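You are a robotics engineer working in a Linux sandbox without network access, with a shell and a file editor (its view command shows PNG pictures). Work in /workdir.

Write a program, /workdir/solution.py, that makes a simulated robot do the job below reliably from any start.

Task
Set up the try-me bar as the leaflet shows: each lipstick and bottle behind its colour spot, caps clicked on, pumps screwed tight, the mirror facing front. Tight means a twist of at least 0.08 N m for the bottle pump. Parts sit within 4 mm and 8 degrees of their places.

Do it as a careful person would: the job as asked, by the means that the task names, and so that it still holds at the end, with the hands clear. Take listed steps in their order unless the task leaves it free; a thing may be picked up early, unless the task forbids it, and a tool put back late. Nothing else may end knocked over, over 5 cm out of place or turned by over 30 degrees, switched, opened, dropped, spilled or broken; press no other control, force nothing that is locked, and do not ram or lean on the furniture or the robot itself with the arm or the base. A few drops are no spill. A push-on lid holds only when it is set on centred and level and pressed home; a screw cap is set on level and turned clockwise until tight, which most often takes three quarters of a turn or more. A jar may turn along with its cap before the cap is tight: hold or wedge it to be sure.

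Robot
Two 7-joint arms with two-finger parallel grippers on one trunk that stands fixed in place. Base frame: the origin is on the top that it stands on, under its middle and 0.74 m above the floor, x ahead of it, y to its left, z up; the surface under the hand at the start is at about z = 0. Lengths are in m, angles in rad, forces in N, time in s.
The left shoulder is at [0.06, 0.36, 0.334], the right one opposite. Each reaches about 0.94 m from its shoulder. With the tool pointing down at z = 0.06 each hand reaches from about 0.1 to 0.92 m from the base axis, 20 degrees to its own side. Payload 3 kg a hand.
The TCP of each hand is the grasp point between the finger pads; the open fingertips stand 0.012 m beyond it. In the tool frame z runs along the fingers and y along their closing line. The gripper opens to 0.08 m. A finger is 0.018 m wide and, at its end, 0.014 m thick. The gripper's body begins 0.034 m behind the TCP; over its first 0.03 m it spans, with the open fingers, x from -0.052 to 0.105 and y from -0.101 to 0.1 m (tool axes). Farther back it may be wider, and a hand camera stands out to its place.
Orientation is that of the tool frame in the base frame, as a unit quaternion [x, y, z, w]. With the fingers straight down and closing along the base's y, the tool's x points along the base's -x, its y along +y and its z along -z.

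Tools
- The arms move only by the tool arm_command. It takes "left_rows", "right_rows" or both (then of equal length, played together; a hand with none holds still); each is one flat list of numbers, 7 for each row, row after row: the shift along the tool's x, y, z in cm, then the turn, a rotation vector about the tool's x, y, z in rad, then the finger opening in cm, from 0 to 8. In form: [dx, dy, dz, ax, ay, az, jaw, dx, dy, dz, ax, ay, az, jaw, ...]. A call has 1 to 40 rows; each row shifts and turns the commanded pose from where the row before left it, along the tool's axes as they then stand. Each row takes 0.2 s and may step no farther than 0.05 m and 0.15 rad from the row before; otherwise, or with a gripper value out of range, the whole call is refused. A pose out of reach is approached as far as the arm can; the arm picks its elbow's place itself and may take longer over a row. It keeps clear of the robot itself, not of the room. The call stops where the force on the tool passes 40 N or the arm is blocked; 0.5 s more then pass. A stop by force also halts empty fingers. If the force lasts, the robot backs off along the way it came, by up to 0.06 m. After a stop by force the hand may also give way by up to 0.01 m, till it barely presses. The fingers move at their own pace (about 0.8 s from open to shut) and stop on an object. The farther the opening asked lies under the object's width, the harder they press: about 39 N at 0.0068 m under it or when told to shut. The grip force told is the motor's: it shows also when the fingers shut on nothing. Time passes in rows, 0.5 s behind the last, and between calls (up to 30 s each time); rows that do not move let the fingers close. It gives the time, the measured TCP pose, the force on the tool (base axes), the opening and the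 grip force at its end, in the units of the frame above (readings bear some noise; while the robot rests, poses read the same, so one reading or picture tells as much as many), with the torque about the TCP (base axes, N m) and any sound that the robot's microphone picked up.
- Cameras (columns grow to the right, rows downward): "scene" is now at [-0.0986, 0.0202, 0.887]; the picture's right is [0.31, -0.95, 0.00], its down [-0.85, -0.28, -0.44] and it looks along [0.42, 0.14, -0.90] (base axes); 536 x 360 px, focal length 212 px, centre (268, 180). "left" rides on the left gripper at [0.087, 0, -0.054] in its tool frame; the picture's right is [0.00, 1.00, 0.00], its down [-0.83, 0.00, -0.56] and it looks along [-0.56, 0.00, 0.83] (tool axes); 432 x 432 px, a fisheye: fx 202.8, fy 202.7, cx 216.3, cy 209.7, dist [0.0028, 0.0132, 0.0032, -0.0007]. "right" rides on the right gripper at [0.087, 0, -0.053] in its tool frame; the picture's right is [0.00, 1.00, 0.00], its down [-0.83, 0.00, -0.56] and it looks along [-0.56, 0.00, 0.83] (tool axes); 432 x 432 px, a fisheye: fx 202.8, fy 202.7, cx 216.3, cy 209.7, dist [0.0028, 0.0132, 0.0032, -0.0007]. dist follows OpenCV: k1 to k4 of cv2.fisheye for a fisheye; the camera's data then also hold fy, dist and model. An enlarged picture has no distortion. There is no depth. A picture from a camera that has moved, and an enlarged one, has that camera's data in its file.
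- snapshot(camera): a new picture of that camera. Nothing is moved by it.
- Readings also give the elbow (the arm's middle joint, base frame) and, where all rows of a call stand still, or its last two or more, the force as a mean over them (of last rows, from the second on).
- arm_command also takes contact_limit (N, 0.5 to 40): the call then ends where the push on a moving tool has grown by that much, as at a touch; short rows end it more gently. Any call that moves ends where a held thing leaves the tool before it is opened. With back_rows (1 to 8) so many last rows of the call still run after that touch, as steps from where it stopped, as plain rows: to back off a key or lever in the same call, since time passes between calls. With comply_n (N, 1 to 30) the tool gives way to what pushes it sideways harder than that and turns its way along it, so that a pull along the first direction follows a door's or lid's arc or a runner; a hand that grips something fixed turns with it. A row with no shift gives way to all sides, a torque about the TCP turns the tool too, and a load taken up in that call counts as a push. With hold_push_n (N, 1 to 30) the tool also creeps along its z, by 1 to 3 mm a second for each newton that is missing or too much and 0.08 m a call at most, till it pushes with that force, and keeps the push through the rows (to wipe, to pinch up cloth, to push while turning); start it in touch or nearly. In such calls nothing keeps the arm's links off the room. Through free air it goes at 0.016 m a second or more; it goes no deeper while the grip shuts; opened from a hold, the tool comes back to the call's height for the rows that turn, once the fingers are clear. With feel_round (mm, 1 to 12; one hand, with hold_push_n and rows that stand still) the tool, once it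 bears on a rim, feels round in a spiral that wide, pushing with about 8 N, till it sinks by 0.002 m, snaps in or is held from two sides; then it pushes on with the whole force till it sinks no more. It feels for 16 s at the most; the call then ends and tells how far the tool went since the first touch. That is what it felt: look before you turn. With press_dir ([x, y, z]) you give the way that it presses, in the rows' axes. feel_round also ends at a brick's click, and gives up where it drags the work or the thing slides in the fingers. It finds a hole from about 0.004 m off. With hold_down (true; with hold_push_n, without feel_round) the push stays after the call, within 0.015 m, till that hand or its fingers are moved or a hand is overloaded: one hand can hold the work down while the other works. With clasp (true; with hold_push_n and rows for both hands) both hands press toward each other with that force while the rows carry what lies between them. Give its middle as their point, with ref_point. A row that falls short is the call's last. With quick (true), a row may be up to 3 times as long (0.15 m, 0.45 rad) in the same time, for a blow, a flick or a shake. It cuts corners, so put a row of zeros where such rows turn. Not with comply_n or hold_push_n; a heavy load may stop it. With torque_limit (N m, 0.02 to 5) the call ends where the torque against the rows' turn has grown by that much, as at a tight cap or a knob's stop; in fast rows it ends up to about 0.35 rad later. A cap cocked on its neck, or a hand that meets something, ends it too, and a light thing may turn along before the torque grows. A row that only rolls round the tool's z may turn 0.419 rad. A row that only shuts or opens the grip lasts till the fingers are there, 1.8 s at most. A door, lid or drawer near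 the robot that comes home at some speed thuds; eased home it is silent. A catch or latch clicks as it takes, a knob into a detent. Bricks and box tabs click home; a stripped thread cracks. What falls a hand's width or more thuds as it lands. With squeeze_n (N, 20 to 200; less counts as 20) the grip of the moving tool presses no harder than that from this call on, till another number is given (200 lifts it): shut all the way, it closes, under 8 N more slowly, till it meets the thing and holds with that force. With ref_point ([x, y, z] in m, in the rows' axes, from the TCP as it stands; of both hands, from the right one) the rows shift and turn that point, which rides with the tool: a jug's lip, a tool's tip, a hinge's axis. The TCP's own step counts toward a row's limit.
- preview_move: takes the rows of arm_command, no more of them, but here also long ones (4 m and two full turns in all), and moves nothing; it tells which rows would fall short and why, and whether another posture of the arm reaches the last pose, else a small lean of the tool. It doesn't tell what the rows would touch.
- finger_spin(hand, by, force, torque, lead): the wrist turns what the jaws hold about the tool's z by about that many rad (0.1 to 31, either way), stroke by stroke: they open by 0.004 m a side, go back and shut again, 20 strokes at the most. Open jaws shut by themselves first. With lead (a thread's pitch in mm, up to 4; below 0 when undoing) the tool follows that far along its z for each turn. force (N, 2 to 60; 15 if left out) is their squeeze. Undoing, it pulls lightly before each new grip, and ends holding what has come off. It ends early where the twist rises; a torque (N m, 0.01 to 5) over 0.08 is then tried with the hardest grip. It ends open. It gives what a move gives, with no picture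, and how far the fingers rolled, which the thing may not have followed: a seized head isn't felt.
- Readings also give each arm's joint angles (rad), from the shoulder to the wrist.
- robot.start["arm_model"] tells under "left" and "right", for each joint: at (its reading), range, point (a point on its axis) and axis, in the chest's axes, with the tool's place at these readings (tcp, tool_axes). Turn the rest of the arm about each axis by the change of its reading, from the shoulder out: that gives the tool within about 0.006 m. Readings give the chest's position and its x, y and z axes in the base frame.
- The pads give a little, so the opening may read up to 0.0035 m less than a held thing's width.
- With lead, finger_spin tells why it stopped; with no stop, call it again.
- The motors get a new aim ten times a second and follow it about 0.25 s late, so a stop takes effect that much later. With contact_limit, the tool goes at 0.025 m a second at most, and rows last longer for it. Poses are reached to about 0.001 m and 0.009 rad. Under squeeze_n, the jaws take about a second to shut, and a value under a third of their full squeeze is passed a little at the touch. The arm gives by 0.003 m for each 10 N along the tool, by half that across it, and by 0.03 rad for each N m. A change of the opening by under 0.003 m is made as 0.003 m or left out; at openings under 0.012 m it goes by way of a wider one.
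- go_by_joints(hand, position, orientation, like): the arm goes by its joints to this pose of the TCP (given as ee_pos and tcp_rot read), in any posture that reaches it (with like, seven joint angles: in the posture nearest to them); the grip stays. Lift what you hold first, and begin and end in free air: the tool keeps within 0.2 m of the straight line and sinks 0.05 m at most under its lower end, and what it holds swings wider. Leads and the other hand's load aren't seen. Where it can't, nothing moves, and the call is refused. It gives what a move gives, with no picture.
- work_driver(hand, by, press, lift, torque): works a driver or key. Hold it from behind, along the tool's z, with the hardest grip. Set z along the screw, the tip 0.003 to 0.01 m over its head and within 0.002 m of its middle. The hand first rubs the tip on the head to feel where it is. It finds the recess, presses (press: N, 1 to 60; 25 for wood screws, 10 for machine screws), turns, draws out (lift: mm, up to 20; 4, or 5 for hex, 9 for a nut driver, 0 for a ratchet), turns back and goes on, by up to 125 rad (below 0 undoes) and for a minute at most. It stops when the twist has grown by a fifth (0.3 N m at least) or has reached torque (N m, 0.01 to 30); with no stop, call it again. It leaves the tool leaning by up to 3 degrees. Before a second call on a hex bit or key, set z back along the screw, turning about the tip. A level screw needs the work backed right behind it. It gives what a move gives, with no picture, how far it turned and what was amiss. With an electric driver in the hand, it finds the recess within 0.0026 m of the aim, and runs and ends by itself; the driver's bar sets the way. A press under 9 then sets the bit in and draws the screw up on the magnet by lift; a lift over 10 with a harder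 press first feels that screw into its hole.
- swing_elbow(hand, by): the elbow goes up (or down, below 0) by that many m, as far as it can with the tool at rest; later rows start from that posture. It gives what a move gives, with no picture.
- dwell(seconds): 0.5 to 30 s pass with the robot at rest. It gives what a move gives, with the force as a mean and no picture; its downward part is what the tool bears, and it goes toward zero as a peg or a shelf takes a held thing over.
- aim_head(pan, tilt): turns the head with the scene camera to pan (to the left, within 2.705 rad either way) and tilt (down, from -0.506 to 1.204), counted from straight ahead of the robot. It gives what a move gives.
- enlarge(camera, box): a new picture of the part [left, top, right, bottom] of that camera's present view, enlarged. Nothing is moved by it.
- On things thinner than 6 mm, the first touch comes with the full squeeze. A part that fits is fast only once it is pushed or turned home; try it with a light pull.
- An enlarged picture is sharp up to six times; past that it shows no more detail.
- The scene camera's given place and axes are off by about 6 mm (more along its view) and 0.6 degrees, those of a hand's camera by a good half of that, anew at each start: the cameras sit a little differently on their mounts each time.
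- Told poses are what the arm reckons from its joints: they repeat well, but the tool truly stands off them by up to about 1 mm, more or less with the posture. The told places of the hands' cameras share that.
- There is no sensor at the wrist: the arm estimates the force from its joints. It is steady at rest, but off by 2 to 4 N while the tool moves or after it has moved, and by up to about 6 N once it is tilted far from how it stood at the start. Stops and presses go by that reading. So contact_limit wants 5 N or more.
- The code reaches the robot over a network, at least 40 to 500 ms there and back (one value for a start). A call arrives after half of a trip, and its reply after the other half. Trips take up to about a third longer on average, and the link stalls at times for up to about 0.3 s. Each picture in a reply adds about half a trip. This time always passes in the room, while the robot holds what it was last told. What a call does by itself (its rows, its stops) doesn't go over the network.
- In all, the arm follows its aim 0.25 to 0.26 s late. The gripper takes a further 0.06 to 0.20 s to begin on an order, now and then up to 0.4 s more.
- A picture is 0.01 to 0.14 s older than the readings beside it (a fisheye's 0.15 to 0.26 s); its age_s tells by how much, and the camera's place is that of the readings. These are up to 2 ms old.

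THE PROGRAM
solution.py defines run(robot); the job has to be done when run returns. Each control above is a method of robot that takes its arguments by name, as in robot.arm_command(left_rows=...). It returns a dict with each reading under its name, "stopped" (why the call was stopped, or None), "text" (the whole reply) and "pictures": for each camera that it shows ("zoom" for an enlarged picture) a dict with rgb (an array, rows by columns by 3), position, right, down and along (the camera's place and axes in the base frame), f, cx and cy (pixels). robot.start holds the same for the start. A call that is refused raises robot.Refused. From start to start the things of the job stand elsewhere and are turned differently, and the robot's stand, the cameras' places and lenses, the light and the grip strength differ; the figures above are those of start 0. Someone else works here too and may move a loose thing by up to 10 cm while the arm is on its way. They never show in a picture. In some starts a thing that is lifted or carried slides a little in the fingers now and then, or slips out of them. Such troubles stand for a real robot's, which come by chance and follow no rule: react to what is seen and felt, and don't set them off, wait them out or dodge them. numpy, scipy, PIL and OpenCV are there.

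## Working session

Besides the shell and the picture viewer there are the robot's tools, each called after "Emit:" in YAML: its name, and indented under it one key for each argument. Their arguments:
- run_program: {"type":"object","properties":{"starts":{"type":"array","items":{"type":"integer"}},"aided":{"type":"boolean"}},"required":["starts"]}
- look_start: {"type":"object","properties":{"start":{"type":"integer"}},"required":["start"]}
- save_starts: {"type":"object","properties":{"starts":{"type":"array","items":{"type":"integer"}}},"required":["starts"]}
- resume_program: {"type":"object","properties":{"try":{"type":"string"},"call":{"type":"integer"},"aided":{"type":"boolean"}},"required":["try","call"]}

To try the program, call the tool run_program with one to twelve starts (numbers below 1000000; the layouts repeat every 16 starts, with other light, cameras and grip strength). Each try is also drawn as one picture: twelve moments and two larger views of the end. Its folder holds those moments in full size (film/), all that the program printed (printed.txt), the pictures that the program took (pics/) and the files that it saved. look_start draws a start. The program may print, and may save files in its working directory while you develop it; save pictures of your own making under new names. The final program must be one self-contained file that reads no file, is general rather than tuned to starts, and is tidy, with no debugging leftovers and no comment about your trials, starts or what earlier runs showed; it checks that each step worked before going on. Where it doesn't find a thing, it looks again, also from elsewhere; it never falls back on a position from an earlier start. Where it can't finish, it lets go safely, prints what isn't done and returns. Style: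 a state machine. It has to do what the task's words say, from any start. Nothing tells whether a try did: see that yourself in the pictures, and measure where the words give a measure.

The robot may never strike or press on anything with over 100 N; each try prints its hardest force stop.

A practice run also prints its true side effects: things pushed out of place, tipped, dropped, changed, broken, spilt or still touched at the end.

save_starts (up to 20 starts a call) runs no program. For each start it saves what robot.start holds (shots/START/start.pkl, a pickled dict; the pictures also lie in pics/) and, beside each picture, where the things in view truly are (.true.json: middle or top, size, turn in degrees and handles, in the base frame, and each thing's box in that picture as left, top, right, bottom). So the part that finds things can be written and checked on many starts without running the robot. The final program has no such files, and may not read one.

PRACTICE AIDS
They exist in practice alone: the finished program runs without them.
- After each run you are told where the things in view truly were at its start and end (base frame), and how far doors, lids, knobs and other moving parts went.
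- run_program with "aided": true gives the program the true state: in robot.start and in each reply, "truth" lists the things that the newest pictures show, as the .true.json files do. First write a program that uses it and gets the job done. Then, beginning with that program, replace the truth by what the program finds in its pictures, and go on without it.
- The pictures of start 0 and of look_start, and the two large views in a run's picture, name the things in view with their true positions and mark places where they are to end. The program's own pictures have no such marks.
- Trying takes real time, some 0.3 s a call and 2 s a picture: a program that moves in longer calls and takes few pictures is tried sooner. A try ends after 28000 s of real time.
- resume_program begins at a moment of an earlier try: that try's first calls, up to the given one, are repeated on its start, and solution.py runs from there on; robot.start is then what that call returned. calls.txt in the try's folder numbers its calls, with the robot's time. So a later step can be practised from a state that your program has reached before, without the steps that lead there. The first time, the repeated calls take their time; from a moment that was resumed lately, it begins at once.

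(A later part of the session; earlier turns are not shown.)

```bash
cd /workdir; sed -n 1,300p src/p7*.py
```

```text
# ---------------------------------------------------------------- the job

BAR_VANTAGES = ((0.04, 0.08, 0.27, 30), (0.02, -0.06, 0.21, 0), (0, 0.07, 0.2, -90),
                (0.02, -0.1, 0.29, -90), (-0.02, 0, 0.23, -150))
VANTAGES = (((0.21, 0.08), (0.3, 0.08, -80)), ((0.52, 0.17), (0.42, 0.14, 0)), ((0.38, 0.42), (0.42, 0.3, 70)),
            ((0.38, 0.42), (0.55, 0.29, 105)), ((0.36, 0.22), (0.42, 0.34, -100)), ((0.38, 0.42), (0.48, 0.6, -91)))
NUDGES = np.array([(0, 0), (1.2, 0), (-1.2, 0), (0.5, 1.1), (-0.5, -1.1), (0.7, -1.1), (-0.7, 1.1),
                   (2.2, 0.5), (-2.2, -0.5), (2.2, -0.7), (-2.2, 0.7)]) * MM
OVER_GRIP, HOVER = 45 * MM, 4 * MM
EASY = 16
MOVES_PER_THING, MISSES_PER_THING, SETBACKS_PER_PLACE, SETBACKS_IN_ALL = 10, 6, 9, 30

State = enum.Enum("State", "CALIBRATE SURVEY EXAMINE CHOOSE PREPARE APPROACH REACH ROLL GRIP CARRY SEAT CLICK SCREW "
                           "RELEASE INSPECT RECOVER VERIFY FINISH END")


def patch(x, y, half):
    return corners_of((x - half, y - half, 0), (x + half, y + half, 0.06))


def vantage(arm, T):
    """A pose within easy reach in which the hand points down from about the upright pose T."""
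    return arm.within_reach(upright(np.clip(T[0, 3], 0.22, 0.55), *T[1:3, 3], yaw_of(T)) @ DOWN)


def overlook(T):
    return raised(T, 0.28 - T[2, 3])


class Job:
    """The state machine: each state is the method of its name, which returns the next state.

    views are those of the last survey; in_hand is the pose of the carried thing in the tool's frame.
    """

    def __init__(self, robot):
        self.rig, self.table = Rig(robot), Table()
        self.steps, self.views = [], []
        self.plan = self.in_hand = self.wall = None
        self.surveys = self.setbacks = 0

    def run(self):
        state = State.CALIBRATE
        while state is not State.END:
            try:
                state = getattr(self, state.name.lower())()
            except (Setback, self.rig.robot.Refused) as setback:
                print(f"{state.name.lower()}: {setback}")
                self.setbacks += 1
                state = State.END if state is State.FINISH else State.RECOVER
        undone = [place.name for place in self.places if not place.done] if self.steps else ["everything"]
        print("Not done: " + ", ".join(undone) if undone else "The try-me bar is set up.")

    # ---- states

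    def calibrate(self):
        """Finds the bar, mends the three cameras on its spots and reads the spots' colours."""
        self.find_backdrop()
        bar = self.table.bar.pose = self.seek_bar()
        views = []
        for arm in self.rig.arms:
            views += self.bar_views(arm, BAR_VANTAGES)
            bar = calibrate(arm.camera, views[-len(BAR_VANTAGES):], bar, 0.05)
        self.make_way()
        views.append(self.rig.look(BAR.shape.around(bar, 20 * MM)))
        self.table.bar.pose = calibrate(self.rig.camera, views[-1:], bar, 1e-5)
        self.steps = leaflet_steps(views, bar)
        return State.SURVEY

    def survey(self):
        """Looks over the whole table, each time from other sides, for what has moved or is lost."""
        views = self.views = list(self.hand_views())
        self.find_backdrop()
        views.append(self.rig.look(*(corners_of((x, y, 0), (x + 0.22, y + 0.4, 0.04))
                                     for x in (0.09, 0.29, 0.49) for y in (-0.53, -0.15, 0.23))))
        self.table.review_bar(views)
        self.table.review(views, self.loose_things(), ALIKE_PERHAPS)
        self.review_places(views, [place for place in self.places if place.thing])
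        self.table.search(views)
        self.review_places(views, [place for place in self.places if not place.thing])
        self.table.map_clutter(views)
        return State.EXAMINE

    def examine(self):
        """Looks from close by wherever the survey hints at a thing that is still lost, as it may lie there."""
        lost = [thing for thing in self.table.things if thing.pose is None and thing.kind.badge]
        for thing in (thing for thing in lost if thing.misses < MISSES_PER_THING):
            if not any(self.look_round(thing, lead) for lead in self.table.leads(self.views, thing)):
                thing.misses += 1
        self.table.map_clutter(self.views)
        for thing in lost:
            if thing.pose is None and thing.misses < MISSES_PER_THING / 2:
                raise Setback(f"the {thing.kind.name} is not in sight")
        return State.CHOOSE

    def choose(self):
        """Plans the next move of the first step that is still open."""
        self.plan = None
        for step in self.steps:
            places = [place for place in step if not place.done and place.setbacks < SETBACKS_PER_PLACE
                      and (place.on is None or place.on.done)]
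            if places:
                plans = next(filter(None, self.options(places)), None)
                if plans:
                    self.plan = min(plans, key=lambda plan: plan.cost)
                    return State.PREPARE
                for place in places:
                    place.setbacks += 3
                raise Setback(f"the {places[0].kind.name} is not in sight, or not in reach")
        return State.VERIFY

    def prepare(self):
        """Brings the arm into play and makes sure that it can go all the way."""
        plan, arm = self.plan, self.plan.arm
        ends = [T @ plan.hold for T in (plan.thing.pose, plan.goal) if T is not None]
        self.make_way(arm)
        arm.swing(np.mean([arm.posture(T)[1] for T in ends]))
        there = [*self.way(arm, arm.aim, overlook(ends[0]), None, 0.2), *steps_between(overlook(ends[0]), ends[0], 0.1)]
        onward = self.way(arm, ends[0], ends[-1], (plan.thing.kind.shape, inverse(plan.hold)), 0.2)
        if arm.reaches(there + onward):
            return State.APPROACH
        arm.doubts.append((ends[-1] if arm.reaches(there) else ends[0], OUT_OF_REACH))
        return State.CHOOSE

    def approach(self):
        """Goes over the thing and makes sure that it and its neighbours are still there."""
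        arm, thing, hold = self.plan.arm, self.plan.thing, self.plan.hold
        arm.jaw = self.plan.opening
        self.travel(arm, overlook(thing.pose @ hold))
        near = [other for other in self.loose_things() if gap(other.pose, thing.pose) < 0.2 and not other.fallen]
        self.table.review([arm.look(patch(*thing.pose[:2, 3], 0.11))], near, ALIKE_STILL)
        for other in near:
            if other.pose is None:
                raise Setback(f"the {other.kind.name} is no longer where it was")
        return State.ROLL if self.plan.place is ROLLED else State.REACH

    def reach(self):
        """Centres the open fingers over the thing and lowers them round it."""
        arm, thing, goal = self.plan.arm, self.plan.thing, self.centre()
        if arm.sink_to(goal[2, 3]) > 2.5 * MM:
            raise Setback(f"the hand met something beside the {thing.kind.name}")
        arm.settle(goal)
        return State.SCREW if self.plan.goal is None and thing.kind is PUMP else State.GRIP

    def roll(self):
        """Sets the fingertips lightly on a lying thing and rolls it towards free ground."""
        arm, thing = self.plan.arm, self.plan.thing
        way, (ahead, height) = unit((self.plan.goal - thing.pose)[:3, 3]), roll_track(thing.kind)
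        if abs(arm.sink_to(self.centre()[2, 3], 8 * MM)) > 6 * MM:
            raise Setback(f"the fingertips did not meet the {thing.kind.name}")
        track = np.outer(ahead - ahead[0], way) + np.outer(height - height[0] - MM, (0, 0, 1))
        arm.play([pose(shift) @ arm.aim for shift in track], contact_limit=15)
        arm.move(raised(arm.aim, 60 * MM))
        return State.INSPECT

    def grip(self):
        """Shuts the fingers on the thing and sees how it sits between them."""
        arm, thing, shape = self.plan.arm, self.plan.thing, self.plan.thing.kind.shape
        self.rig.heard = ""
        arm.grip(0, thing.kind.squeeze)
        if abs(arm.opening - self.plan.width) > 4 * MM:
            raise Setback(f"the fingers did not close on the {thing.kind.name}")
        if self.plan.goal is None:
            return State.CLICK
        self.in_hand = inverse(self.plan.hold)
        T = arm.tool @ self.in_hand
        T = raised(T, thing.pose[2, 3] - T[2, 3])
        view = arm.look(shape.around(T, 12 * MM)).behind(self.table.screens(thing))
        T = search_edges([view], shape, [T], spread_over(3.2 * MM, 0.8 * MM), 0.4 * MM)
        thing.pose = fit_edges([view], shape, T, (1, 1, 0, 0, 0, 0))
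        self.in_hand = inverse(arm.tool) @ thing.pose
        thing.lose()
        return State.CARRY

    def carry(self):
        """Brings the thing over its place."""
        plan = self.plan
        self.travel(plan.arm, raised(plan.goal, plan.place.entry + 20 * MM) @ inverse(self.in_hand))
        return State.SEAT

    def seat(self):
        """Lines the thing up with its place by sight, then tries round about till it goes all the way down."""
        arm, place = self.plan.arm, self.plan.place
        in_hand = self.measure_load()
        goal = self.measure_goal() @ inverse(in_hand)
        arm.move(raised(goal, place.entry + HOVER))
        if arm.sink_to(goal[2, 3] + place.rim + HOVER) < HOVER:
            for nudge in NUDGES:
                shift = apply(upright(yaw=yaw_of(goal)), (*nudge, place.rim + HOVER))
                arm.settle(pose(shift) @ goal, in_hand[:3, 3])
                if arm.sink_to(goal[2, 3] + place.loose, 5 * MM) < 0.6 * (place.rim - place.loose):
                    return State.CLICK if place.kind is CAP else State.RELEASE
        raise Setback(f"the {self.plan.thing.kind.name} does not go down into its place")

    def click(self):
        """Presses the cap till it snaps home; one that stays silent a second time was home already."""
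        for force in (14, 19, 25):
            if "snap" not in self.rig.heard:
                self.plan.arm.feel_down(12 * MM, force)
        self.plan.place.done = "snap" in self.rig.heard or self.plan.goal is None
        return State.RELEASE

    def screw(self):
        """Turns the pump, stroke by stroke, till it is tight."""
        arm, start = self.plan.arm, self.plan.arm.aim
        for _ in range(24):
            reply = self.rig.act("finger_spin", hand=arm.side, by=STROKE, force=20, torque=0.13, lead=3)
            arm.aim = arm.tool
            if reply["stopped"]:
                break
            arm.move(raised(start, arm.tool[2, 3] - start[2, 3]))
        if "torque asked for" not in str(reply["stopped"]):
            raise Setback("the pump did not get tight")
        self.plan.place.done = True
        return State.RELEASE

    def release(self):
        """Opens the fingers and lifts them off the thing."""
        arm = self.plan.arm
        arm.grip(self.plan.opening)
        arm.move(raised(arm.aim, 60 * MM))
        return State.INSPECT

    def inspect(self):
        """Makes sure that the thing has stayed where it was put."""
        arm, thing, place, self.in_hand = self.plan.arm, self.plan.thing, self.plan.place, None
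        if place in self.places:
            place.thing = thing
            self.review_places([arm.look(thing.kind.shape.around(self.seat_of(place), 15 * MM))], [place])
            if place.thing is None or (self.plan.goal is None and not place.done):
                raise Setback(f"the {thing.kind.name} is off its place")
            return State.CHOOSE
        thing.pose = self.plan.goal
        thing.moves += 1
        if not thing.fallen:
            self.look_closely(arm, thing)
        elif not self.look_round(thing, apply(thing.pose, thing.kind.shape.middle)):
            raise Setback(f"the {thing.kind.name} is not where it was put")
        return State.CHOOSE

    def recover(self):
        """With the thing still in the hand, tries once more, then puts it back; else lets go and takes stock."""
        plan, self.plan = self.plan, None
        in_hand, self.in_hand = self.in_hand, None
        if plan:
            arm = plan.arm
            plan.tries += 1
            plan.place.setbacks += 1
            if in_hand is not None:
                arm.grip(0, plan.thing.kind.squeeze)
            if in_hand is not None and arm.holding:
                arm.doubts.append((plan.goal @ plan.hold, 8))
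                if plan.tries == 2:
                    plan.place, plan.goal = ASIDE, plan.thing.trace
                if plan.tries < 5:
                    self.plan, self.in_hand = plan, in_hand
                    return State.CARRY
                arm.sink_to(0)
            elif plan.thing.pose is not None:
                arm.doubts.append((plan.thing.pose @ plan.hold, 8))
            if arm.jaw == 0:
                arm.grip(arm.opening + JAW_SLACK)
            arm.move(raised(arm.aim, max(0.2 - arm.aim[2, 3], 0)))
            arm.grip(WIDE_OPEN)
        if self.setbacks > SETBACKS_IN_ALL:
            return State.FINISH
        return State.SURVEY if self.steps else State.CALIBRATE

    def verify(self):
        """Makes sure that all that was done still holds."""
        done = [place for place in self.places if place.done]
        views = self.bar_views(min(self.rig.arms, key=lambda arm: arm.sign * arm.aim[1, 3]), BAR_VANTAGES[::3], 0.1)
        self.make_way()
        views.append(self.rig.look(BAR.shape.around(raised(self.table.bar.pose, 50 * MM), 55 * MM)))
        self.table.review_bar(views)
        self.review_places(views, done)
        for place in done:
            if not place.done:
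                place.setbacks += 3
                raise Setback(f"the {place.name} is no longer in its place")
        return State.FINISH

    def finish(self):
        """Takes both hands away."""
        self.make_way()
        return State.END

    # ---- what is known

    @property
    def places(self):
        return [place for step in self.steps for place in step]

    def seat_of(self, place):
        return self.table.bar.pose @ place.seat

    def loose_things(self):
        placed = [place.thing for place in self.places]
```

```bash
cd /workdir; sed -n 300,540p src/p7*.py; cat dev/dbg.py dev/drop2.py dev/sub.py
```

```text
        placed = [place.thing for place in self.places]
        return [thing for thing in self.table.things[2:] if thing.pose is not None and thing not in placed]

    def wanted(self, places):
        return [thing for thing in self.loose_things() if any(place.kind is thing.kind for place in places)]

    def review_places(self, views, places):
        """Notes in which of the places the views show their things; what bears another thing is there, too."""
        for place in places[::-1]:
            thing = place.thing or next(iter(self.table.lost(place.kind)), None)
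            if thing and (place.on is None or place.on.thing):
                shares = {height: self.table.share_seen(views, thing, raised(self.seat_of(place), height))
                          for height in {0, place.loose}}
                height = 0 if shares[0] + (0.2 if place.done else -0.2) > shares[place.loose] else place.loose
                there = max(shares.values()) > (0.5 if place.on else 0.3)
                there |= any(top.on is place and top.thing for top in self.places)
                thing.lose()
                place.thing, thing.pose = (thing, raised(self.seat_of(place), height)) if there else (None, None)
                place.done = there and not height and (place.done or not place.on)

    def relief(self, *but, coming=(), fixtures=True):
        shapes = [*self.table.screens(*but), *coming]
        if fixtures:
            shapes += [STAND, (WALL, self.wall), *(arm.column for arm in self.rig.arms)]
        return Relief(np.concatenate([self.table.clutter, *(apply(T, shape.skin(3 * MM)) for shape, T in shapes)]))

    # ---- planning

    def options(self, places):
        """Lists of plans that bring these places on, the most pressing first."""
        arms, wanted = self.rig.arms, [thing for thing in self.wanted(places) if not thing.fallen]
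        fallen = [thing for thing in self.wanted(self.places) if thing.fallen and thing.moves < MOVES_PER_THING]
        for thing in fallen:
            yield from self.righting_plans(thing, places)
        for thing in fallen:
            yield [] if thing.kind is MIRROR else list(rolling_plans(arms, self.relief(thing), thing))
            yield self.clearing_plans(thing, places)
        yield [plan for place in places if place.thing for plan in fastening_plans(arms, self.relief(place.thing), place)]
        for thing, cost in self.hemmed_in():
            yield [plan for plan in self.aside_plans(thing) + self.clearing_plans(thing) if plan.cost < cost]
        plans = [plan for thing in wanted for plan in self.plans(thing, self.seats(thing, places))]
        yield [plan for plan in plans if plan.cost < EASY]
        yield plans + [plan for thing in wanted for plan in self.aside_plans(thing) + self.clearing_plans(thing)]

    def plans(self, thing, *stages, gone=(), coming=()):
        return carry_plans(self.rig.arms, self.relief(thing, *gone, coming=coming), thing, *stages)

    def placing_cost(self, thing, **changes):
        return min((plan.cost for plan in self.plans(thing, self.seats(thing, self.places), **changes)), default=np.inf)

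    def seats(self, thing, places):
        """Those of the places that wait for the thing and have no other thing lying over them, with their poses."""
        def covered(place):
            skin = apply(raised(self.seat_of(place), place.entry), place.kind.shape.skin(6 * MM))
            return any(other.kind.shape.distance(apply(inverse(other.pose), skin)).min() < 0
                       for other in self.loose_things() if other.fallen and other is not thing)

        return [(place, self.seat_of(place)) for place in places
                if place.kind is thing.kind and not place.thing and not covered(place)]

    def stands(self, thing):
        """Where the thing can be stood for a while: on a free spot of the table, or the mirror in its rest."""
        if thing.kind is PUMP or thing.moves >= MOVES_PER_THING:
            return []
        if thing.kind is MIRROR:
            return [(IN_REST, rest.pose @ upright(z=MIRROR.stance[2, 3], yaw=yaw))
                    for rest in self.table.known(REST) for yaw in (0, np.pi)]
        return [(ASIDE, upright(*spot, yaw_of(self.table.bar.pose) + yaw))
                for spot in self.relief(thing).free_spots() for yaw in {0, thing.kind.shape.period / 2}]

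    def beds(self, thing):
        """Where the thing can be laid down for a new grip: on a free spot of the table, or the mirror on its rest."""
        spots = self.relief(thing).free_spots()[:4]
        spots += [(*rest.pose[:2, 3], REST.shape.high[2]) for rest in self.table.known(REST) if thing.kind is MIRROR]
        return [(ASIDE, T) for spot in spots for T in lying_poses(thing.kind, spot)]

    def aside_plans(self, thing):
        return self.plans(thing, self.stands(thing), self.seats(thing, self.places))

    def righting_plans(self, thing, places):
        """Lists of plans for a fallen thing: stood up for a new grip, put straight in place, or laid down first."""
        stands, seats = self.stands(thing), self.seats(thing, self.places)
        yield self.plans(thing, stands, seats)
        yield self.plans(thing, self.seats(thing, places))
        yield self.plans(thing, self.beds(thing), *filter(None, [stands]), seats)

    def clearing_plans(self, thing, places=()):
        """The plans to put what stands in the way of this thing aside, or in one of the places."""
        near = [other for other in self.wanted(self.places) if other is not thing and gap(other.pose, thing.pose) < 0.14]
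        plans = []
        for other in near if thing.fallen or self.placing_cost(thing, gone=near) < np.inf else ():
            then = min(self.placing_cost(thing, gone=[other]), 50 + 300 * gap(other.pose, thing.pose))
            aside = [plan for plan in self.aside_plans(other) if gap(plan.goal, thing.pose) > 0.14]
            plans += [replace(plan, cost=plan.cost + then - EASY / 2)
                      for plan in aside + self.plans(other, self.seats(other, places))]
        return plans

    def hemmed_in(self):
        """The loose things that will be hard to place once the steps before theirs are done, each with that cost."""
        gone, coming = [], []
        for step in self.steps:
            gone += self.wanted(step)
            for thing in self.wanted(step):
                if any(gap(T, thing.pose) < 0.13 for _, T in coming):
                    cost = self.placing_cost(thing, gone=gone, coming=coming)
                    if cost > 2 * EASY:
                        yield thing, cost
            coming += [(place.kind.shape, self.seat_of(place)) for place in step if not place.thing]

    # ---- moving

    def make_way(self, arm=None):
        """Parks each arm but this one."""
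        for other in sorted(self.rig.arms, key=lambda other: other.sign * other.aim[1, 3]):
            if other is not arm:
                other.park()

    def way(self, arm, start, goal, load, stride):
        """The poses that take a hand over everything on its way; load is a shape and its pose in the hand."""
        relief, parts = self.relief(fixtures=False), [(hand_shape(opening), np.eye(4)) for opening in (0, 80)]
        skin = np.concatenate([apply(T, shape.skin(8 * MM)) for shape, T in parts + ([load] if load else [])])
        across = arm.route(*(raised(T, -T[2, 3]) for T in (start, goal)), 0, 0.025)
        return arm.route(start, goal, max(relief.rise(apply(T, skin)) for T in across), stride)

    def travel(self, arm, goal):
        load = None if self.in_hand is None else (self.plan.thing.kind.shape, self.in_hand)
        arm.follow(self.way(arm, arm.aim, goal, load, 0.035))

    # ---- looking

    def look_from(self, arm, goal, points):
        self.make_way(arm)
        if abs(arm.posture(goal)[1] - arm.posture(arm.aim)[1]) > 0.9:
            arm.swing(arm.posture(goal)[1])
        self.travel(arm, goal)
        return arm.look(points)

    def bar_views(self, arm, vantages, height=0.0):
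        """Views of the bar, and of the room over it up to this height."""
        bar = self.table.bar.pose
        room = np.concatenate([BAR.shape.around(raised(bar, z), 15 * MM) for z in (0, height)])
        poses = [upright(bar[0, 3] + x, bar[1, 3] + y * arm.sign, z, yaw * DEG * arm.sign) for x, y, z, yaw in vantages]
        return [self.look_from(arm, vantage(arm, T), room) for T in poses]

    def hand_views(self):
        """Views of all the table from the hands, from other sides each time."""
        swing = upright(yaw=0.6 * np.sin(2 * self.surveys))
        self.surveys += 1
        for arm, ((u, v), (x, y, yaw)) in itertools.product(self.rig.arms, VANTAGES):
            T = upright(u, v * arm.sign) @ swing @ upright(x - u, (y - v) * arm.sign, 0.31, yaw * DEG * arm.sign)
            if strain(arm, upright(MM) @ arm.within_reach(T @ DOWN)) < np.inf:
                yield self.look_from(arm, vantage(arm, T), patch(u, v * arm.sign, 0.15))

    def views_round(self, point, half):
        """Close views of the patch round a point, from up to four sides."""
        relief = self.relief()
        ring = [upright(*point[:2], 0.21, yaw * DEG) @ upright(-0.05) @ DOWN for yaw in range(0, 360, 20)]
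        ring = [T for T in ring if not relief.crowding(T, WIDE_OPEN) and not relief.blinds(T, point)]
        arm, ring = max(((arm, [T for T in ring if strain(arm, T) < 2]) for arm in self.rig.arms),
                        key=lambda pair: len(pair[1]))
        ring.sort(key=lambda T: arm.posture(T)[2])
        return [self.look_from(arm, T, patch(*point[:2], half)) for T in ring[::max((len(ring) - 1) // 3, 2)]]

    def look_round(self, thing, lead):
        """Looks from all sides for the thing near the lead. Returns whether it is there."""
        thing.lose()
        views = self.views_round(lead, 0.09 if thing.kind is MIRROR else 0.07)
        if views:
            self.table.identify(views, thing, lead)
        return thing.pose is not None

    def find_backdrop(self):
        self.make_way()
        view = self.rig.look(corners_of((0.42, -0.3, 0), (0.75, 0.4, 0.27)))
        self.table.leaflet.pose = find_leaflet(view)
        self.wall = find_wall(view, self.table.leaflet.pose)

    def seek_bar(self):
        for view in itertools.chain([self.rig.look(corners_of((0.15, -0.3, 0), (0.6, 0.35, 0)))], self.hand_views()):
            bar = find_bar(view)
            if bar is not None:
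                return bar
        raise Setback("the bar is not in sight")

    def look_closely(self, arm, thing):
        view = arm.look(thing.kind.shape.around(thing.pose, 12 * MM)).behind(self.table.screens(thing))
        T = fit_resting([view], thing.kind.shape, thing.pose, 9 * MM, (0, -6 * DEG, 6 * DEG))
        thing.pose = T if outline_share([view], thing.kind.shape, T) > 0.35 else None
        if thing.pose is None:
            raise Setback(f"the {thing.kind.name} is not where it should be")

    def centre(self):
        """Brings the fingers right over the thing by sight. Returns the tool's pose for the hold."""
        arm, thing, hold = self.plan.arm, self.plan.thing, self.plan.hold
        for _ in range(3):
            before = thing.pose
            arm.move(raised(before @ hold, OVER_GRIP))
            self.look_closely(arm, thing)
            if gap(before, thing.pose) < 2 * MM and norm(turn_of(inverse(before) @ thing.pose)) < 4 * DEG:
                break
        arm.settle(raised(thing.pose @ hold, OVER_GRIP))
        return thing.pose @ hold

    def measure_load(self):
        """The pose that the carried thing now has in the tool's frame."""
        arm, shape = self.plan.arm, self.plan.thing.kind.shape
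        T = arm.tool @ self.in_hand
        view = arm.look(np.concatenate([shape.around(raised(T, z), 8 * MM) for z in (0, -12 * MM)]))
        return inverse(arm.tool) @ fit_held(view, shape, T)

    def measure_goal(self):
        """The plan's goal as the working hand's camera sees it: by the thing to go on, or by the bar."""
        arm, place = self.plan.arm, self.plan.place
        if place is ASIDE:
            return self.plan.goal
        if place.on or place is IN_REST:
            mark = place.on.thing if place.on else self.table.known(REST)[0]
            points = mark.kind.shape.around(mark.pose, 10 * MM)
        else:
            mark = self.table.bar
            points = apply(mark.pose, (place.seat[0, 3], -20 * MM, BAR_TOP * MM)) + spread_over(0.08, 0.08)
        view = arm.look(points).behind([*self.table.screens(mark), (self.plan.thing.kind.shape, arm.tool @ self.in_hand)])
        T = fit_resting([view], mark.kind.shape, mark.pose, 5 * MM)
        if outline_share([view], mark.kind.shape, T) < 0.3:
            raise Setback(f"the {mark.kind.name} is not where it was")
        return T @ inverse(mark.pose) @ self.plan.goal


def run(robot):
    Job(robot).run()

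# ---- development logging
import pickle as _pk, time as _time, traceback as _tb, sys as _sys
LOG=[]; JOB=[None]; DET=[]; TRUTH=globals().get('TRUTH',('measure_load','inspect','grip')); SEEN={}
def det(*a): DET.append(' '.join(str(x) for x in a))
_print=print
def print(*a): det('PRINT',*a); _print(*a)
def _six(T): return f"{np.round(T[:3,3]/MM,1)}{np.round(turn_of(T)/DEG,1)}"
_act=Rig.act
def _extra(r): return [l for l in r['text'].split('\n') if not l.startswith(('t:','left','right','chest','head','stopped','truth','stops so'))]
def _act2(self,control,**a):
    if control=='go_by_joints' and abs(self.readings[a['hand']+'_joint angles'][2])>.8: det('    joints',np.round(self.readings[a['hand']+'_joint angles'],1))
    r=_act(self,control,**a); self._n=getattr(self,'_n',0)+1
    h=a.get('hand') or ('left' if 'left_rows' in a else 'right')
    o={k[:7]:(round(v,2) if isinstance(v,float) else v) for k,v in a.items() if 'rows' not in k and k not in('hand','position','like','orientation')}
    if o or r['stopped'] or _extra(r):
        det(f"    t={r['t']} {h[0]} {o} p={np.round(np.array(r[h+'_ee_pos'])*1000,1)} F={r[h+'_force']} o={r[h+'_opening']*1000:.1f}/{r[h+'_gripper_force']}",'TOUCH' if 'as much as' in (r['stopped'] or '') else r['stopped'] or '',_extra(r) or '')
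    return r
Rig.act=_act2
_vi=View.__init__
def _vi2(self,p,m,w): _vi(self,p,m,w); self._pic=p
View.__init__=_vi2
def _wrap_look(cls):
    f=cls.look
    def look(self,*a):
        v=f(self,*a); rig=getattr(self,'rig',self); job=JOB[0]
        names=[fr.name for fr in _tb.extract_stack() if hasattr(Job,fr.name) and fr.name!='run']
        e=dict(tag='/'.join(names),hand=self.camera.name,pic=dict(v._pic,rgb=cv2.imencode('.png',np.uint8(np.round(v._pic['rgb'])))[1]),mend=self.camera.mend,white=self.camera.white,t=rig.readings['t'],
               readings={k:x for k,x in rig.readings.items() if k.startswith(('left','right'))},things=[t.pose for t in job.table.things],
               in_hand=None if job.in_hand is None else job.in_hand.copy())
        if cls is Arm: e.update(tool=self.tool,opening=self.opening)
        if job.plan: e.update(thing=job.table.things.index(job.plan.thing),kind=job.plan.thing.kind.name,hold=job.plan.hold,goal=job.plan.goal)
        if 'truth' in rig.robot.start and names[-1] in TRUTH:
            e['truth']=rig.robot.snapshot(camera=self.camera.name)['truth']
            for t in e['truth']:
                c=np.array(t['centre']); old=SEEN.setdefault(t['name'],[np.array(u['centre']) for u in rig.robot.start['truth'] if u['name']==t['name']])
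                if t['foot_top_z'][0]<.009 and all(norm(c-o)>.004 for o in old):
                    if len(old)>=(4 if 'cap' in t['name'] else 2 if t['name']=='bottle pump' else 1): det('  MOVED',t['name'],c,'tilt',t['tilt'],'from',old if len(old)<3 else '','seen at',e['tag'],len(LOG))
                    old.append(c)
            k=job.plan.thing.kind.name.split()[-1]
            ts=[t for t in e['truth'] if t['name'].endswith(k)]
            if ts:
                t=e['true']=min(ts,key=lambda t:norm(np.array(t['centre'])-self.tool[:3,3]))
                nom=self.tool@inverse(job.plan.hold)
                if names[-1]=='measure_load': det('      true-nominal (cam,y,up)',np.round((np.array(t['centre'])-apply(nom,job.plan.thing.kind.shape.middle))@upright(yaw=yaw_of(self.tool))[:3,:3]/MM,1),'tilt',t['tilt'],'nominal tilt',round(lean_of(nom)/DEG,1))
        v._id=len(LOG); LOG.append(e); return v
    cls.look=look
_wrap_look(Arm); _wrap_look(Rig)
LAST={}
def _keep(name):
    f=globals()[name]
    def g(*a,**k): LAST[name]=r=f(*a,**k); return r
    globals()[name]=g
_keep('likeness'); _keep('outline_share')
def _after(cls,name,say,before=lambda *a:None):
    f=getattr(cls,name)
    def g(self,*a,**k):
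        b=before(self,*a); r=None
        try: r=f(self,*a,**k); return r
        finally:
            try:
                s=say(self,r,b,*a)
                if s: det(s)
            except Exception as x: det('dbg',name,repr(x))
    setattr(cls,name,g)
def _plan(j,r,b):
    p=j.plan
    if p: return f"== t={j.rig.readings['t']} {p.thing.kind.name}->{p.place.name if p.place.kind else 'roll' if p.place is ROLLED else 'rest' if p.place is IN_REST else 'bed' if lean_of(p.goal)>1 else 'aside'} {p.arm.side} cost {p.cost:.1f} h{p.hold[2,3]/MM:.0f} tilt{np.arcsin(p.hold[2,0])/DEG:.0f} w{p.width/MM:.0f} at {np.round(p.thing.pose[:2,3]/MM)} cpu {_time.process_time()-b:.1f}"+(f" FALLEN {lean_of(p.thing.pose)/DEG:.0f} lean {lean_of(p.thing.pose@p.hold@DOWN)/DEG:.0f}/{lean_of(p.goal@p.hold@DOWN)/DEG:.0f} to {np.round(p.goal[:3,3]/MM)}" if p.goal is not None and p.thing.fallen else '')
_after(Job,'choose',_plan,lambda j:_time.process_time())
_after(Job,'survey',lambda j,r,b:f"survey t={j.rig.readings['t']} wall {j.wall[0,3]:.3f} "+' '.join(t.kind.name[:3]+(str(np.int32(t.pose[:2,3]/MM)) if t.pose is not None else ' LOST') for t in j.table.things))
_after(Table,'identify',lambda t,r,b,v,th,lead:f"  round#{len(LOG)-len(v)}+{len(v)} {th.kind.name} lead {np.int32(lead/MM)} like {t.last[0]:.2f} "+('' if t.last[1] is None else f"at {np.round(apply(t.last[1],th.kind.shape.middle)/MM,1)} lean {lean_of(t.last[1])/DEG:.0f} axis {np.round(t.last[1][:3,2],2)} cpu {_time.process_time()-b:.0f}"),lambda *a:_time.process_time())
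_after(Job,'look_closely',lambda j,r,b,arm,t,*a:f"  close#{len(LOG)-1} {LOG[-1]['tag'].split('/')[0]} share {LAST['outline_share']:.2f} "+(_six(inverse(arm.tool)@t.pose@inverse(b)@arm.tool) if t.pose is not None else 'LOST'),lambda j,arm,t,*a:t.pose)
_after(Job,'measure_load',lambda j,r,b,*a:f"  load#{len(LOG)-1} "+_six(r@inverse(j.in_hand)))
_after(Job,'grip',lambda j,r,b,*a:j.in_hand is not None and f"  grip#{len(LOG)-1} "+_six(j.in_hand@j.plan.hold))
_after(Job,'measure_goal',lambda j,r,b,*a:j.plan.place is not ASIDE and f"  bar#{len(LOG)-1} share {LAST['outline_share']:.2f} "+(_six(inverse(j.plan.goal@j.plan.hold)@r@j.plan.hold) if r is not None else ''))
_after(Table,'share_seen',lambda t,r,b,v,th,T:f"  seen#{len(LOG)-1} {th.kind.name} {r:.2f}")
_after(Arm,'sink_to',lambda a,r,b,*g:len(g)>1 and f"  short {r/MM:.1f}")
_after(Arm,'reaches',lambda a,r,b,*g:None if r else f"  UNREACHABLE {a.side} {np.round(a.posture(g[0][-1]),2)} rows {len(g[0])}")
def run(robot):
    pm=robot.preview_move
    class R:
        def __getattr__(s,n): return getattr(robot0,n)
        def preview_move(s,**k):
            r=pm(**k)
            if 'every row is in reach' not in r['text']: det('  PREVIEW',r['text'][:500])
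            return r
    robot0=robot; robot=R()
    np.set_printoptions(precision=2,suppress=True,linewidth=200)
    try:
        JOB[0]=Job(robot); JOB[0].run()
    except Exception: print(_tb.format_exc()[-1200:])
    finally:
        _pk.dump(LOG,open('log.pkl','wb')); open('detail.txt','w').write('\n'.join(DET)+'\n'); np.save('clutter.npy',JOB[0].table.clutter)

# ---- dev harness: drop things on purpose
import random as _random
TRUTH=('inspect','measure_load')
_carry=Job.carry
CHANCE={'bottle':.3,'pump':.25,'pot':.3,'mirror':.4,'lipstick':.3,'cap':.4}
def _truth(j):
    out=[]
    for cam in ('scene','left','right') if 'truth' in j.rig.robot.start else ():
        for t in j.rig.robot.snapshot(camera=cam)['truth']:
            if not any(t['name']==u['name'] and norm(np.array(t['centre'])-u['centre'])<.004 for u in out): out.append(t)
    return out
def _lying(j): return ' '.join(f"{t['name'].split()[0][:3]}.{t['name'].split()[-1][:3]}{np.round(np.array(t['centre'])/MM,1)}/{t['tilt']}" for t in _truth(j) if t['tilt']>7 and t['name'].split()[-1] in('bottle','pump','pot','mirror','lipstick','cap'))
def _drop(j):
    p=j.plan; arm=p.arm; R=j.__dict__.setdefault('rnd',_random.Random(int(j.table.bar.pose[0,3]*1e8)))
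    kind=p.thing.kind; n=j.__dict__.setdefault('carried',[]); w=kind.name.split()[-1]
    first=p.thing not in n; n.append(p.thing)
    if not first or p.thing.moves or lean_of(p.thing.trace)>.2 or R.random()>CHANCE[w] or j.__dict__.get('drops',0)>=4 or j.rig.readings['t']>2800: return _carry(j)
    j.drops=j.__dict__.get('drops',0)+1
    path=j.way(arm,arm.aim,raised(p.goal,p.place.entry+20*MM)@inverse(j.in_hand),(kind.shape,j.in_hand),0.035)
    k=min(R.choice([1,1,2,2,3,4,5,6,8,10]),len(path)-1); path=path[:k+2]
    rows=arm.rows(path); r=list(rows.values())[0]
    for i in range(k,len(path)): r[7*i+6]=min(p.width*100+.6,8)
    j.rig.act('arm_command',**rows); arm.aim=arm.tool; j.rig.act('dwell',seconds=3)
    print('DROP',kind.name,'row',k,_lying(j))
    raise Setback('lost')
Job.carry=_drop
_choose=Job.choose
def choose(j):
    if any(t.fallen for t in j.wanted(j.places)): det('  TRUE',_lying(j))
    return _choose(j) if j.rig.readings['t']<3600 else State.FINISH
Job.choose=choose
def _screw(j): j.plan.place.setbacks=99; j.plan.arm.move(raised(j.plan.arm.aim,.06)); return State.CHOOSE
Job.screw=_screw
import glob
def sub(n, old, new, count=1):
    path=glob.glob(f'/workdir/src/p{n}*.py')[0] if isinstance(n,int) else n
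    s=open(path).read(); assert old in s,(path,old); open(path,'w').write(s.replace(old,new,count))
def between(n,start,end,new):
    path=glob.glob(f'/workdir/src/p{n}*.py')[0] if isinstance(n,int) else n
    s=open(path).read(); i=s.index(start); j=s.index(end,i+1) if end else len(s); open(path,'w').write(s[:i]+new+s[j:])
```

```bash
cd /workdir; grep -n -B12 -A6 "force" runs/024_start35/detail.txt | cut -c1-330 | head -90; cat runs/024_start35/printed.txt | cut -c1-250
```

```text
DROP mirror row 6 tes.mir[427. 278.   3.]/90
carry: lost
choose: the mirror is not in sight, or not in reach
examine: the pump is not in sight
choose: the mirror is not in sight, or not in reach
choose: the mirror is not in sight, or not in reach
DROP ruby lipstick row 5 tes.mir[427. 278.   3.]/90
carry: lost
DROP coral lipstick row 6 tes.mir[427. 278.   3.]/90
carry: lost
seat: the ruby lipstick does not go down into its place
carry: the right hand has lost what it held
reach: the cap is not where it should be
carry: the right arm did not get there (stopped in row 16 (right hand): the arm was blocked (hand on something outside); the commanded pose is now the measured one)
carry: the right arm did not get there (stopped in row 4 (right hand): the arm was blocked (hand on something outside); the commanded pose is now the measured one)
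carry: the right arm did not get there (stopped in row 16 (right hand): the arm was blocked (hand on something outside); the commanded pose is now the measured one)
carry: the right arm did not get there (stopped in row 4 (right hand): the arm was blocked (hand on something outside); the commanded pose is now the measured one)
seat: the right arm did not get there (stopped in row 2 (right hand): the arm was blocked (forearm on something outside); the commanded pose is now the measured one)
seat: the right arm did not get there (stopped in row 2 (right hand): the arm was blocked (forearm on something outside); the commanded pose is now the measured one)
carry: the right arm did not get there (stopped in row 33 (right hand): the arm was blocked (hand on something outside); the commanded pose is now the measured one)
carry: the right arm did not get there (stopped in row 4 (right hand): the arm was blocked (hand on something outside); the commanded pose is now the measured one)
carry: the right arm did not get there (stopped in row 4 (right hand): the arm was blocked; the commanded pose is now the measured one)
Not done: pump of the buff bottle, pump of the pecan bottle, mirror
```

```bash
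cd /workdir; grep -h -B1 -A2 "PREVIEW" runs/024_start{33,39,42,34,38,40}/detail.txt | cut -c1-420 | head -70
```

```text
== t=1186.0 coral lipstick->coral lipstick right cost 14.6 h41 tilt12 w20 at [287. 308.] cpu 5.4
  PREVIEW right hand would fall short: row 5, 6, 7, 8, 9, 10, 11, 12, 13, 14, 15 (row 5: the arm would meet the other arm; short by 0.034 m and 0.192 rad; another posture of the arm reaches the last pose)
  UNREACHABLE right [0.54 1.12 1.34] rows 21
  PREVIEW right hand would fall short: row 5, 6, 7, 8, 9, 10, 11 (row 5: the arm would meet the other arm; short by 0.034 m and 0.192 rad; another posture of the arm reaches the last pose)
  UNREACHABLE right [ 0.7   1.18 -2.49] rows 11
  TRUE tes.mir[259. 584.   3.]/90
== t=1201.4 coral lipstick->coral lipstick right cost 14.9 h41 tilt-12 w20 at [287. 308.] cpu 5.6
  PREVIEW right hand would fall short: row 4, 5, 6, 7, 8, 9, 10, 11, 12, 13 (row 4: the arm would meet the other arm; short by 0.072 m and 0.052 rad; another posture of the arm reaches the last pose)
  UNREACHABLE right [ 0.54  1.12 -1.8 ] rows 17
  PREVIEW right hand would fall short: row 4, 5, 6, 7, 8, 9, 10 (row 4: the arm would meet the other arm; short by 0.072 m and 0.052 rad; another posture of the arm reaches the last pose)
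  UNREACHABLE right [ 0.66  1.26 -0.99] rows 10
  TRUE tes.mir[259. 584.   3.]/90
== t=1201.4 plum lipstick->plum lipstick right cost 15.3 h41 tilt-0 w20 at [260. 361.] cpu 6.5
  PREVIEW right hand would fall short: row 5, 6, 7, 8, 9, 10, 11, 12, 13, 14 (row 5: the arm would meet the other arm; short by 0.064 m and 0.454 rad; another posture of the arm reaches the last pose)
  UNREACHABLE right [ 0.46  0.89 -1.57] rows 21
  PREVIEW right hand would fall short: row 5, 6, 7, 8, 9, 10, 11 (row 5: the arm would meet the other arm; short by 0.064 m and 0.454 rad; another posture of the arm reaches the last pose)
  UNREACHABLE right [0.75 1.3  1.39] rows 11
  TRUE tes.mir[259. 584.   3.]/90
--
== t=525.6 pump->pump of the pecan bottle left cost 14.3 h18 tilt12 w25 at [ 307. -385.] cpu 2.7
  PREVIEW left hand would fall short: row 11, 12, 13, 14, 15, 16 (row 11: the arm would meet the other arm; short by 0.059 m and 0.0 rad; another posture of the arm reaches the last pose)
  UNREACHABLE left [ 0.52 -0.74  1.47] rows 24
  PREVIEW left hand would fall short: row 11, 12, 13 (row 11: the arm would meet the other arm; short by 0.059 m and 0.0 rad; another posture of the arm reaches the last pose)
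  UNREACHABLE left [ 0.74 -1.25 -2.28] rows 13
== t=534.8 pump->pump of the pecan bottle left cost 15.1 h18 tilt-12 w25 at [ 307. -385.] cpu 3.0
--
== t=1823.8 plum lipstick->plum lipstick right cost 7.2 h41 tilt-0 w20 at [225. 337.] cpu 12.2
  PREVIEW right hand would fall short: row 5, 6, 7, 8, 9, 10, 11, 12, 13, 14 (row 5: the arm would meet the other arm; short by 0.075 m and 0.384 rad; another posture of the arm reaches the last pose)
  UNREACHABLE right [ 0.41  0.83 -1.52] rows 20
  PREVIEW right hand would fall short: row 5, 6, 7, 8, 9, 10, 11 (row 5: the arm would meet the other arm; short by 0.075 m and 0.384 rad; no clear posture reaches the last pose from here; it does with the tool turned by [0.244, -0.087, 0.0] rad about the base axes)
  UNREACHABLE right [0.72 1.34 0.65] rows 11
  TRUE rub.lip[430. 264.  10.]/90 pet.lip[286. 233.  10.]/90 tes.mir[327. 309.   3.]/90
--
== t=804.4 pump->pump of the pecan bottle left cost 9.4 h14 tilt-0 w25 at [ 253. -267.] cpu 2.3
  PREVIEW left hand would fall short: row 6, 7, 8, 9, 10, 11, 12, 13, 14 (row 6: the arm would meet the other arm; short by 0.016 m and 0.14 rad; another posture of the arm reaches the last pose)
  UNREACHABLE left [ 0.45 -0.68  1.43] rows 22
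  PREVIEW left hand would fall short: row 6, 7, 8, 9, 10, 11, 12 (row 6: the arm would meet the other arm; short by 0.016 m and 0.14 rad; another posture of the arm reaches the last pose)
  UNREACHABLE left [ 0.66 -1.27 -1.5 ] rows 12
== t=813.7 pump->pump of the pecan bottle left cost 9.4 h14 tilt-0 w25 at [ 253. -267.] cpu 2.3
  PREVIEW left hand would fall short: row 4, 5, 6, 7, 8, 9 (row 4: the arm would meet the other arm; short by 0.04 m and 0.07 rad; another posture of the arm reaches the last pose)
  UNREACHABLE left [ 0.45 -0.68  1.43] rows 17
  PREVIEW left hand would fall short: row 4, 5, 6, 7, 8, 9 (row 4: the arm would meet the other arm; short by 0.04 m and 0.07 rad; another posture of the arm reaches the last pose)
  UNREACHABLE left [ 0.66 -1.27  1.64] rows 10
== t=813.7 pump->pump of the pecan bottle left cost 9.4 h14 tilt-0 w25 at [ 253. -267.] cpu 2.2
--
== t=1122.6 plum lipstick->plum lipstick right cost 8.6 h41 tilt-0 w20 at [280. 316.] cpu 1.1
  PREVIEW right hand would fall short: row 4, 5, 6, 7, 8, 9, 10, 11, 12, 13 (row 4: the arm would meet the other arm; short by 0.061 m and 0.087 rad; another posture of the arm reaches the last pose)
  UNREACHABLE right [ 0.4   0.82 -1.64] rows 17
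  PREVIEW right hand would fall short: row 4, 5, 6, 7, 8, 9, 10 (row 4: the arm would meet the other arm; short by 0.061 m and 0.087 rad; another posture of the arm reaches the last pose)
  UNREACHABLE right [ 0.71  1.26 -0.61] rows 10
== t=1145.9 plum lipstick->plum lipstick right cost 9.6 h41 tilt-0 w20 at [280. 316.] cpu 1.1
  PREVIEW right hand would fall short: row 7, 8, 9, 10, 11, 12, 13, 14, 15, 16 (row 7: the arm would meet the other arm; short by 0.064 m and 0.716 rad; another posture of the arm reaches the last pose)
  UNREACHABLE right [ 0.4   0.82 -1.64] rows 24
  PREVIEW right hand would fall short: row 7, 8, 9, 10, 11, 12, 13 (row 7: the arm would meet the other arm; short by 0.064 m and 0.716 rad; another posture of the arm reaches the last pose)
  UNREACHABLE right [0.71 1.26 2.53] rows 13
== t=1145.9 ruby lipstick->ruby lipstick right cost 12.7 h41 tilt24 w20 at [368. 223.] cpu 1.1
--
== t=1378.0 coral lipstick->coral lipstick right cost 12.8 h41 tilt-12 w20 at [258. 253.] cpu 0.8
  PREVIEW right hand would fall short: row 4, 5, 6, 7, 8, 9 (row 4: the arm would meet the other arm; short by 0.034 m and 0.035 rad; another posture of the arm reaches the last pose)
  UNREACHABLE right [ 0.49  1.06 -1.89] rows 17
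  PREVIEW right hand would fall short: row 4, 5, 6, 7, 8, 9 (row 4: the arm would meet the other arm; short by 0.034 m and 0.035 rad; another posture of the arm reaches the last pose)
  UNREACHABLE right [ 0.6   1.28 -1.08] rows 10
== t=1401.3 coral lipstick->coral lipstick right cost 14.0 h41 tilt-12 w20 at [258. 253.] cpu 0.8
  PREVIEW right hand would fall short: row 6, 7, 8, 9, 10, 11, 12, 13, 14, 15 (row 6: the arm would meet the other arm; short by 0.037 m and 0.454 rad; another posture of the arm reaches the last pose)
  UNREACHABLE right [ 0.49  1.06 -1.89] rows 23
  PREVIEW right hand would fall short: row 6, 7, 8, 9, 10, 11, 12 (row 6: the arm would meet the other arm; short by 0.037 m and 0.454 rad; another posture of the arm reaches the last pose)
  UNREACHABLE right [0.69 1.24 2.1 ] rows 12
== t=1401.3 plum lipstick->plum lipstick right cost 14.7 h41 tilt-0 w20 at [280. 316.] cpu 1.0
--
== t=1885.5 cap->cap of the petal lipstick right cost 54.8 h16 tilt-50 w20 at [251.  47.] cpu 8.2 FALLEN 93 lean 43/50 to [338.  -0.  52.]
```

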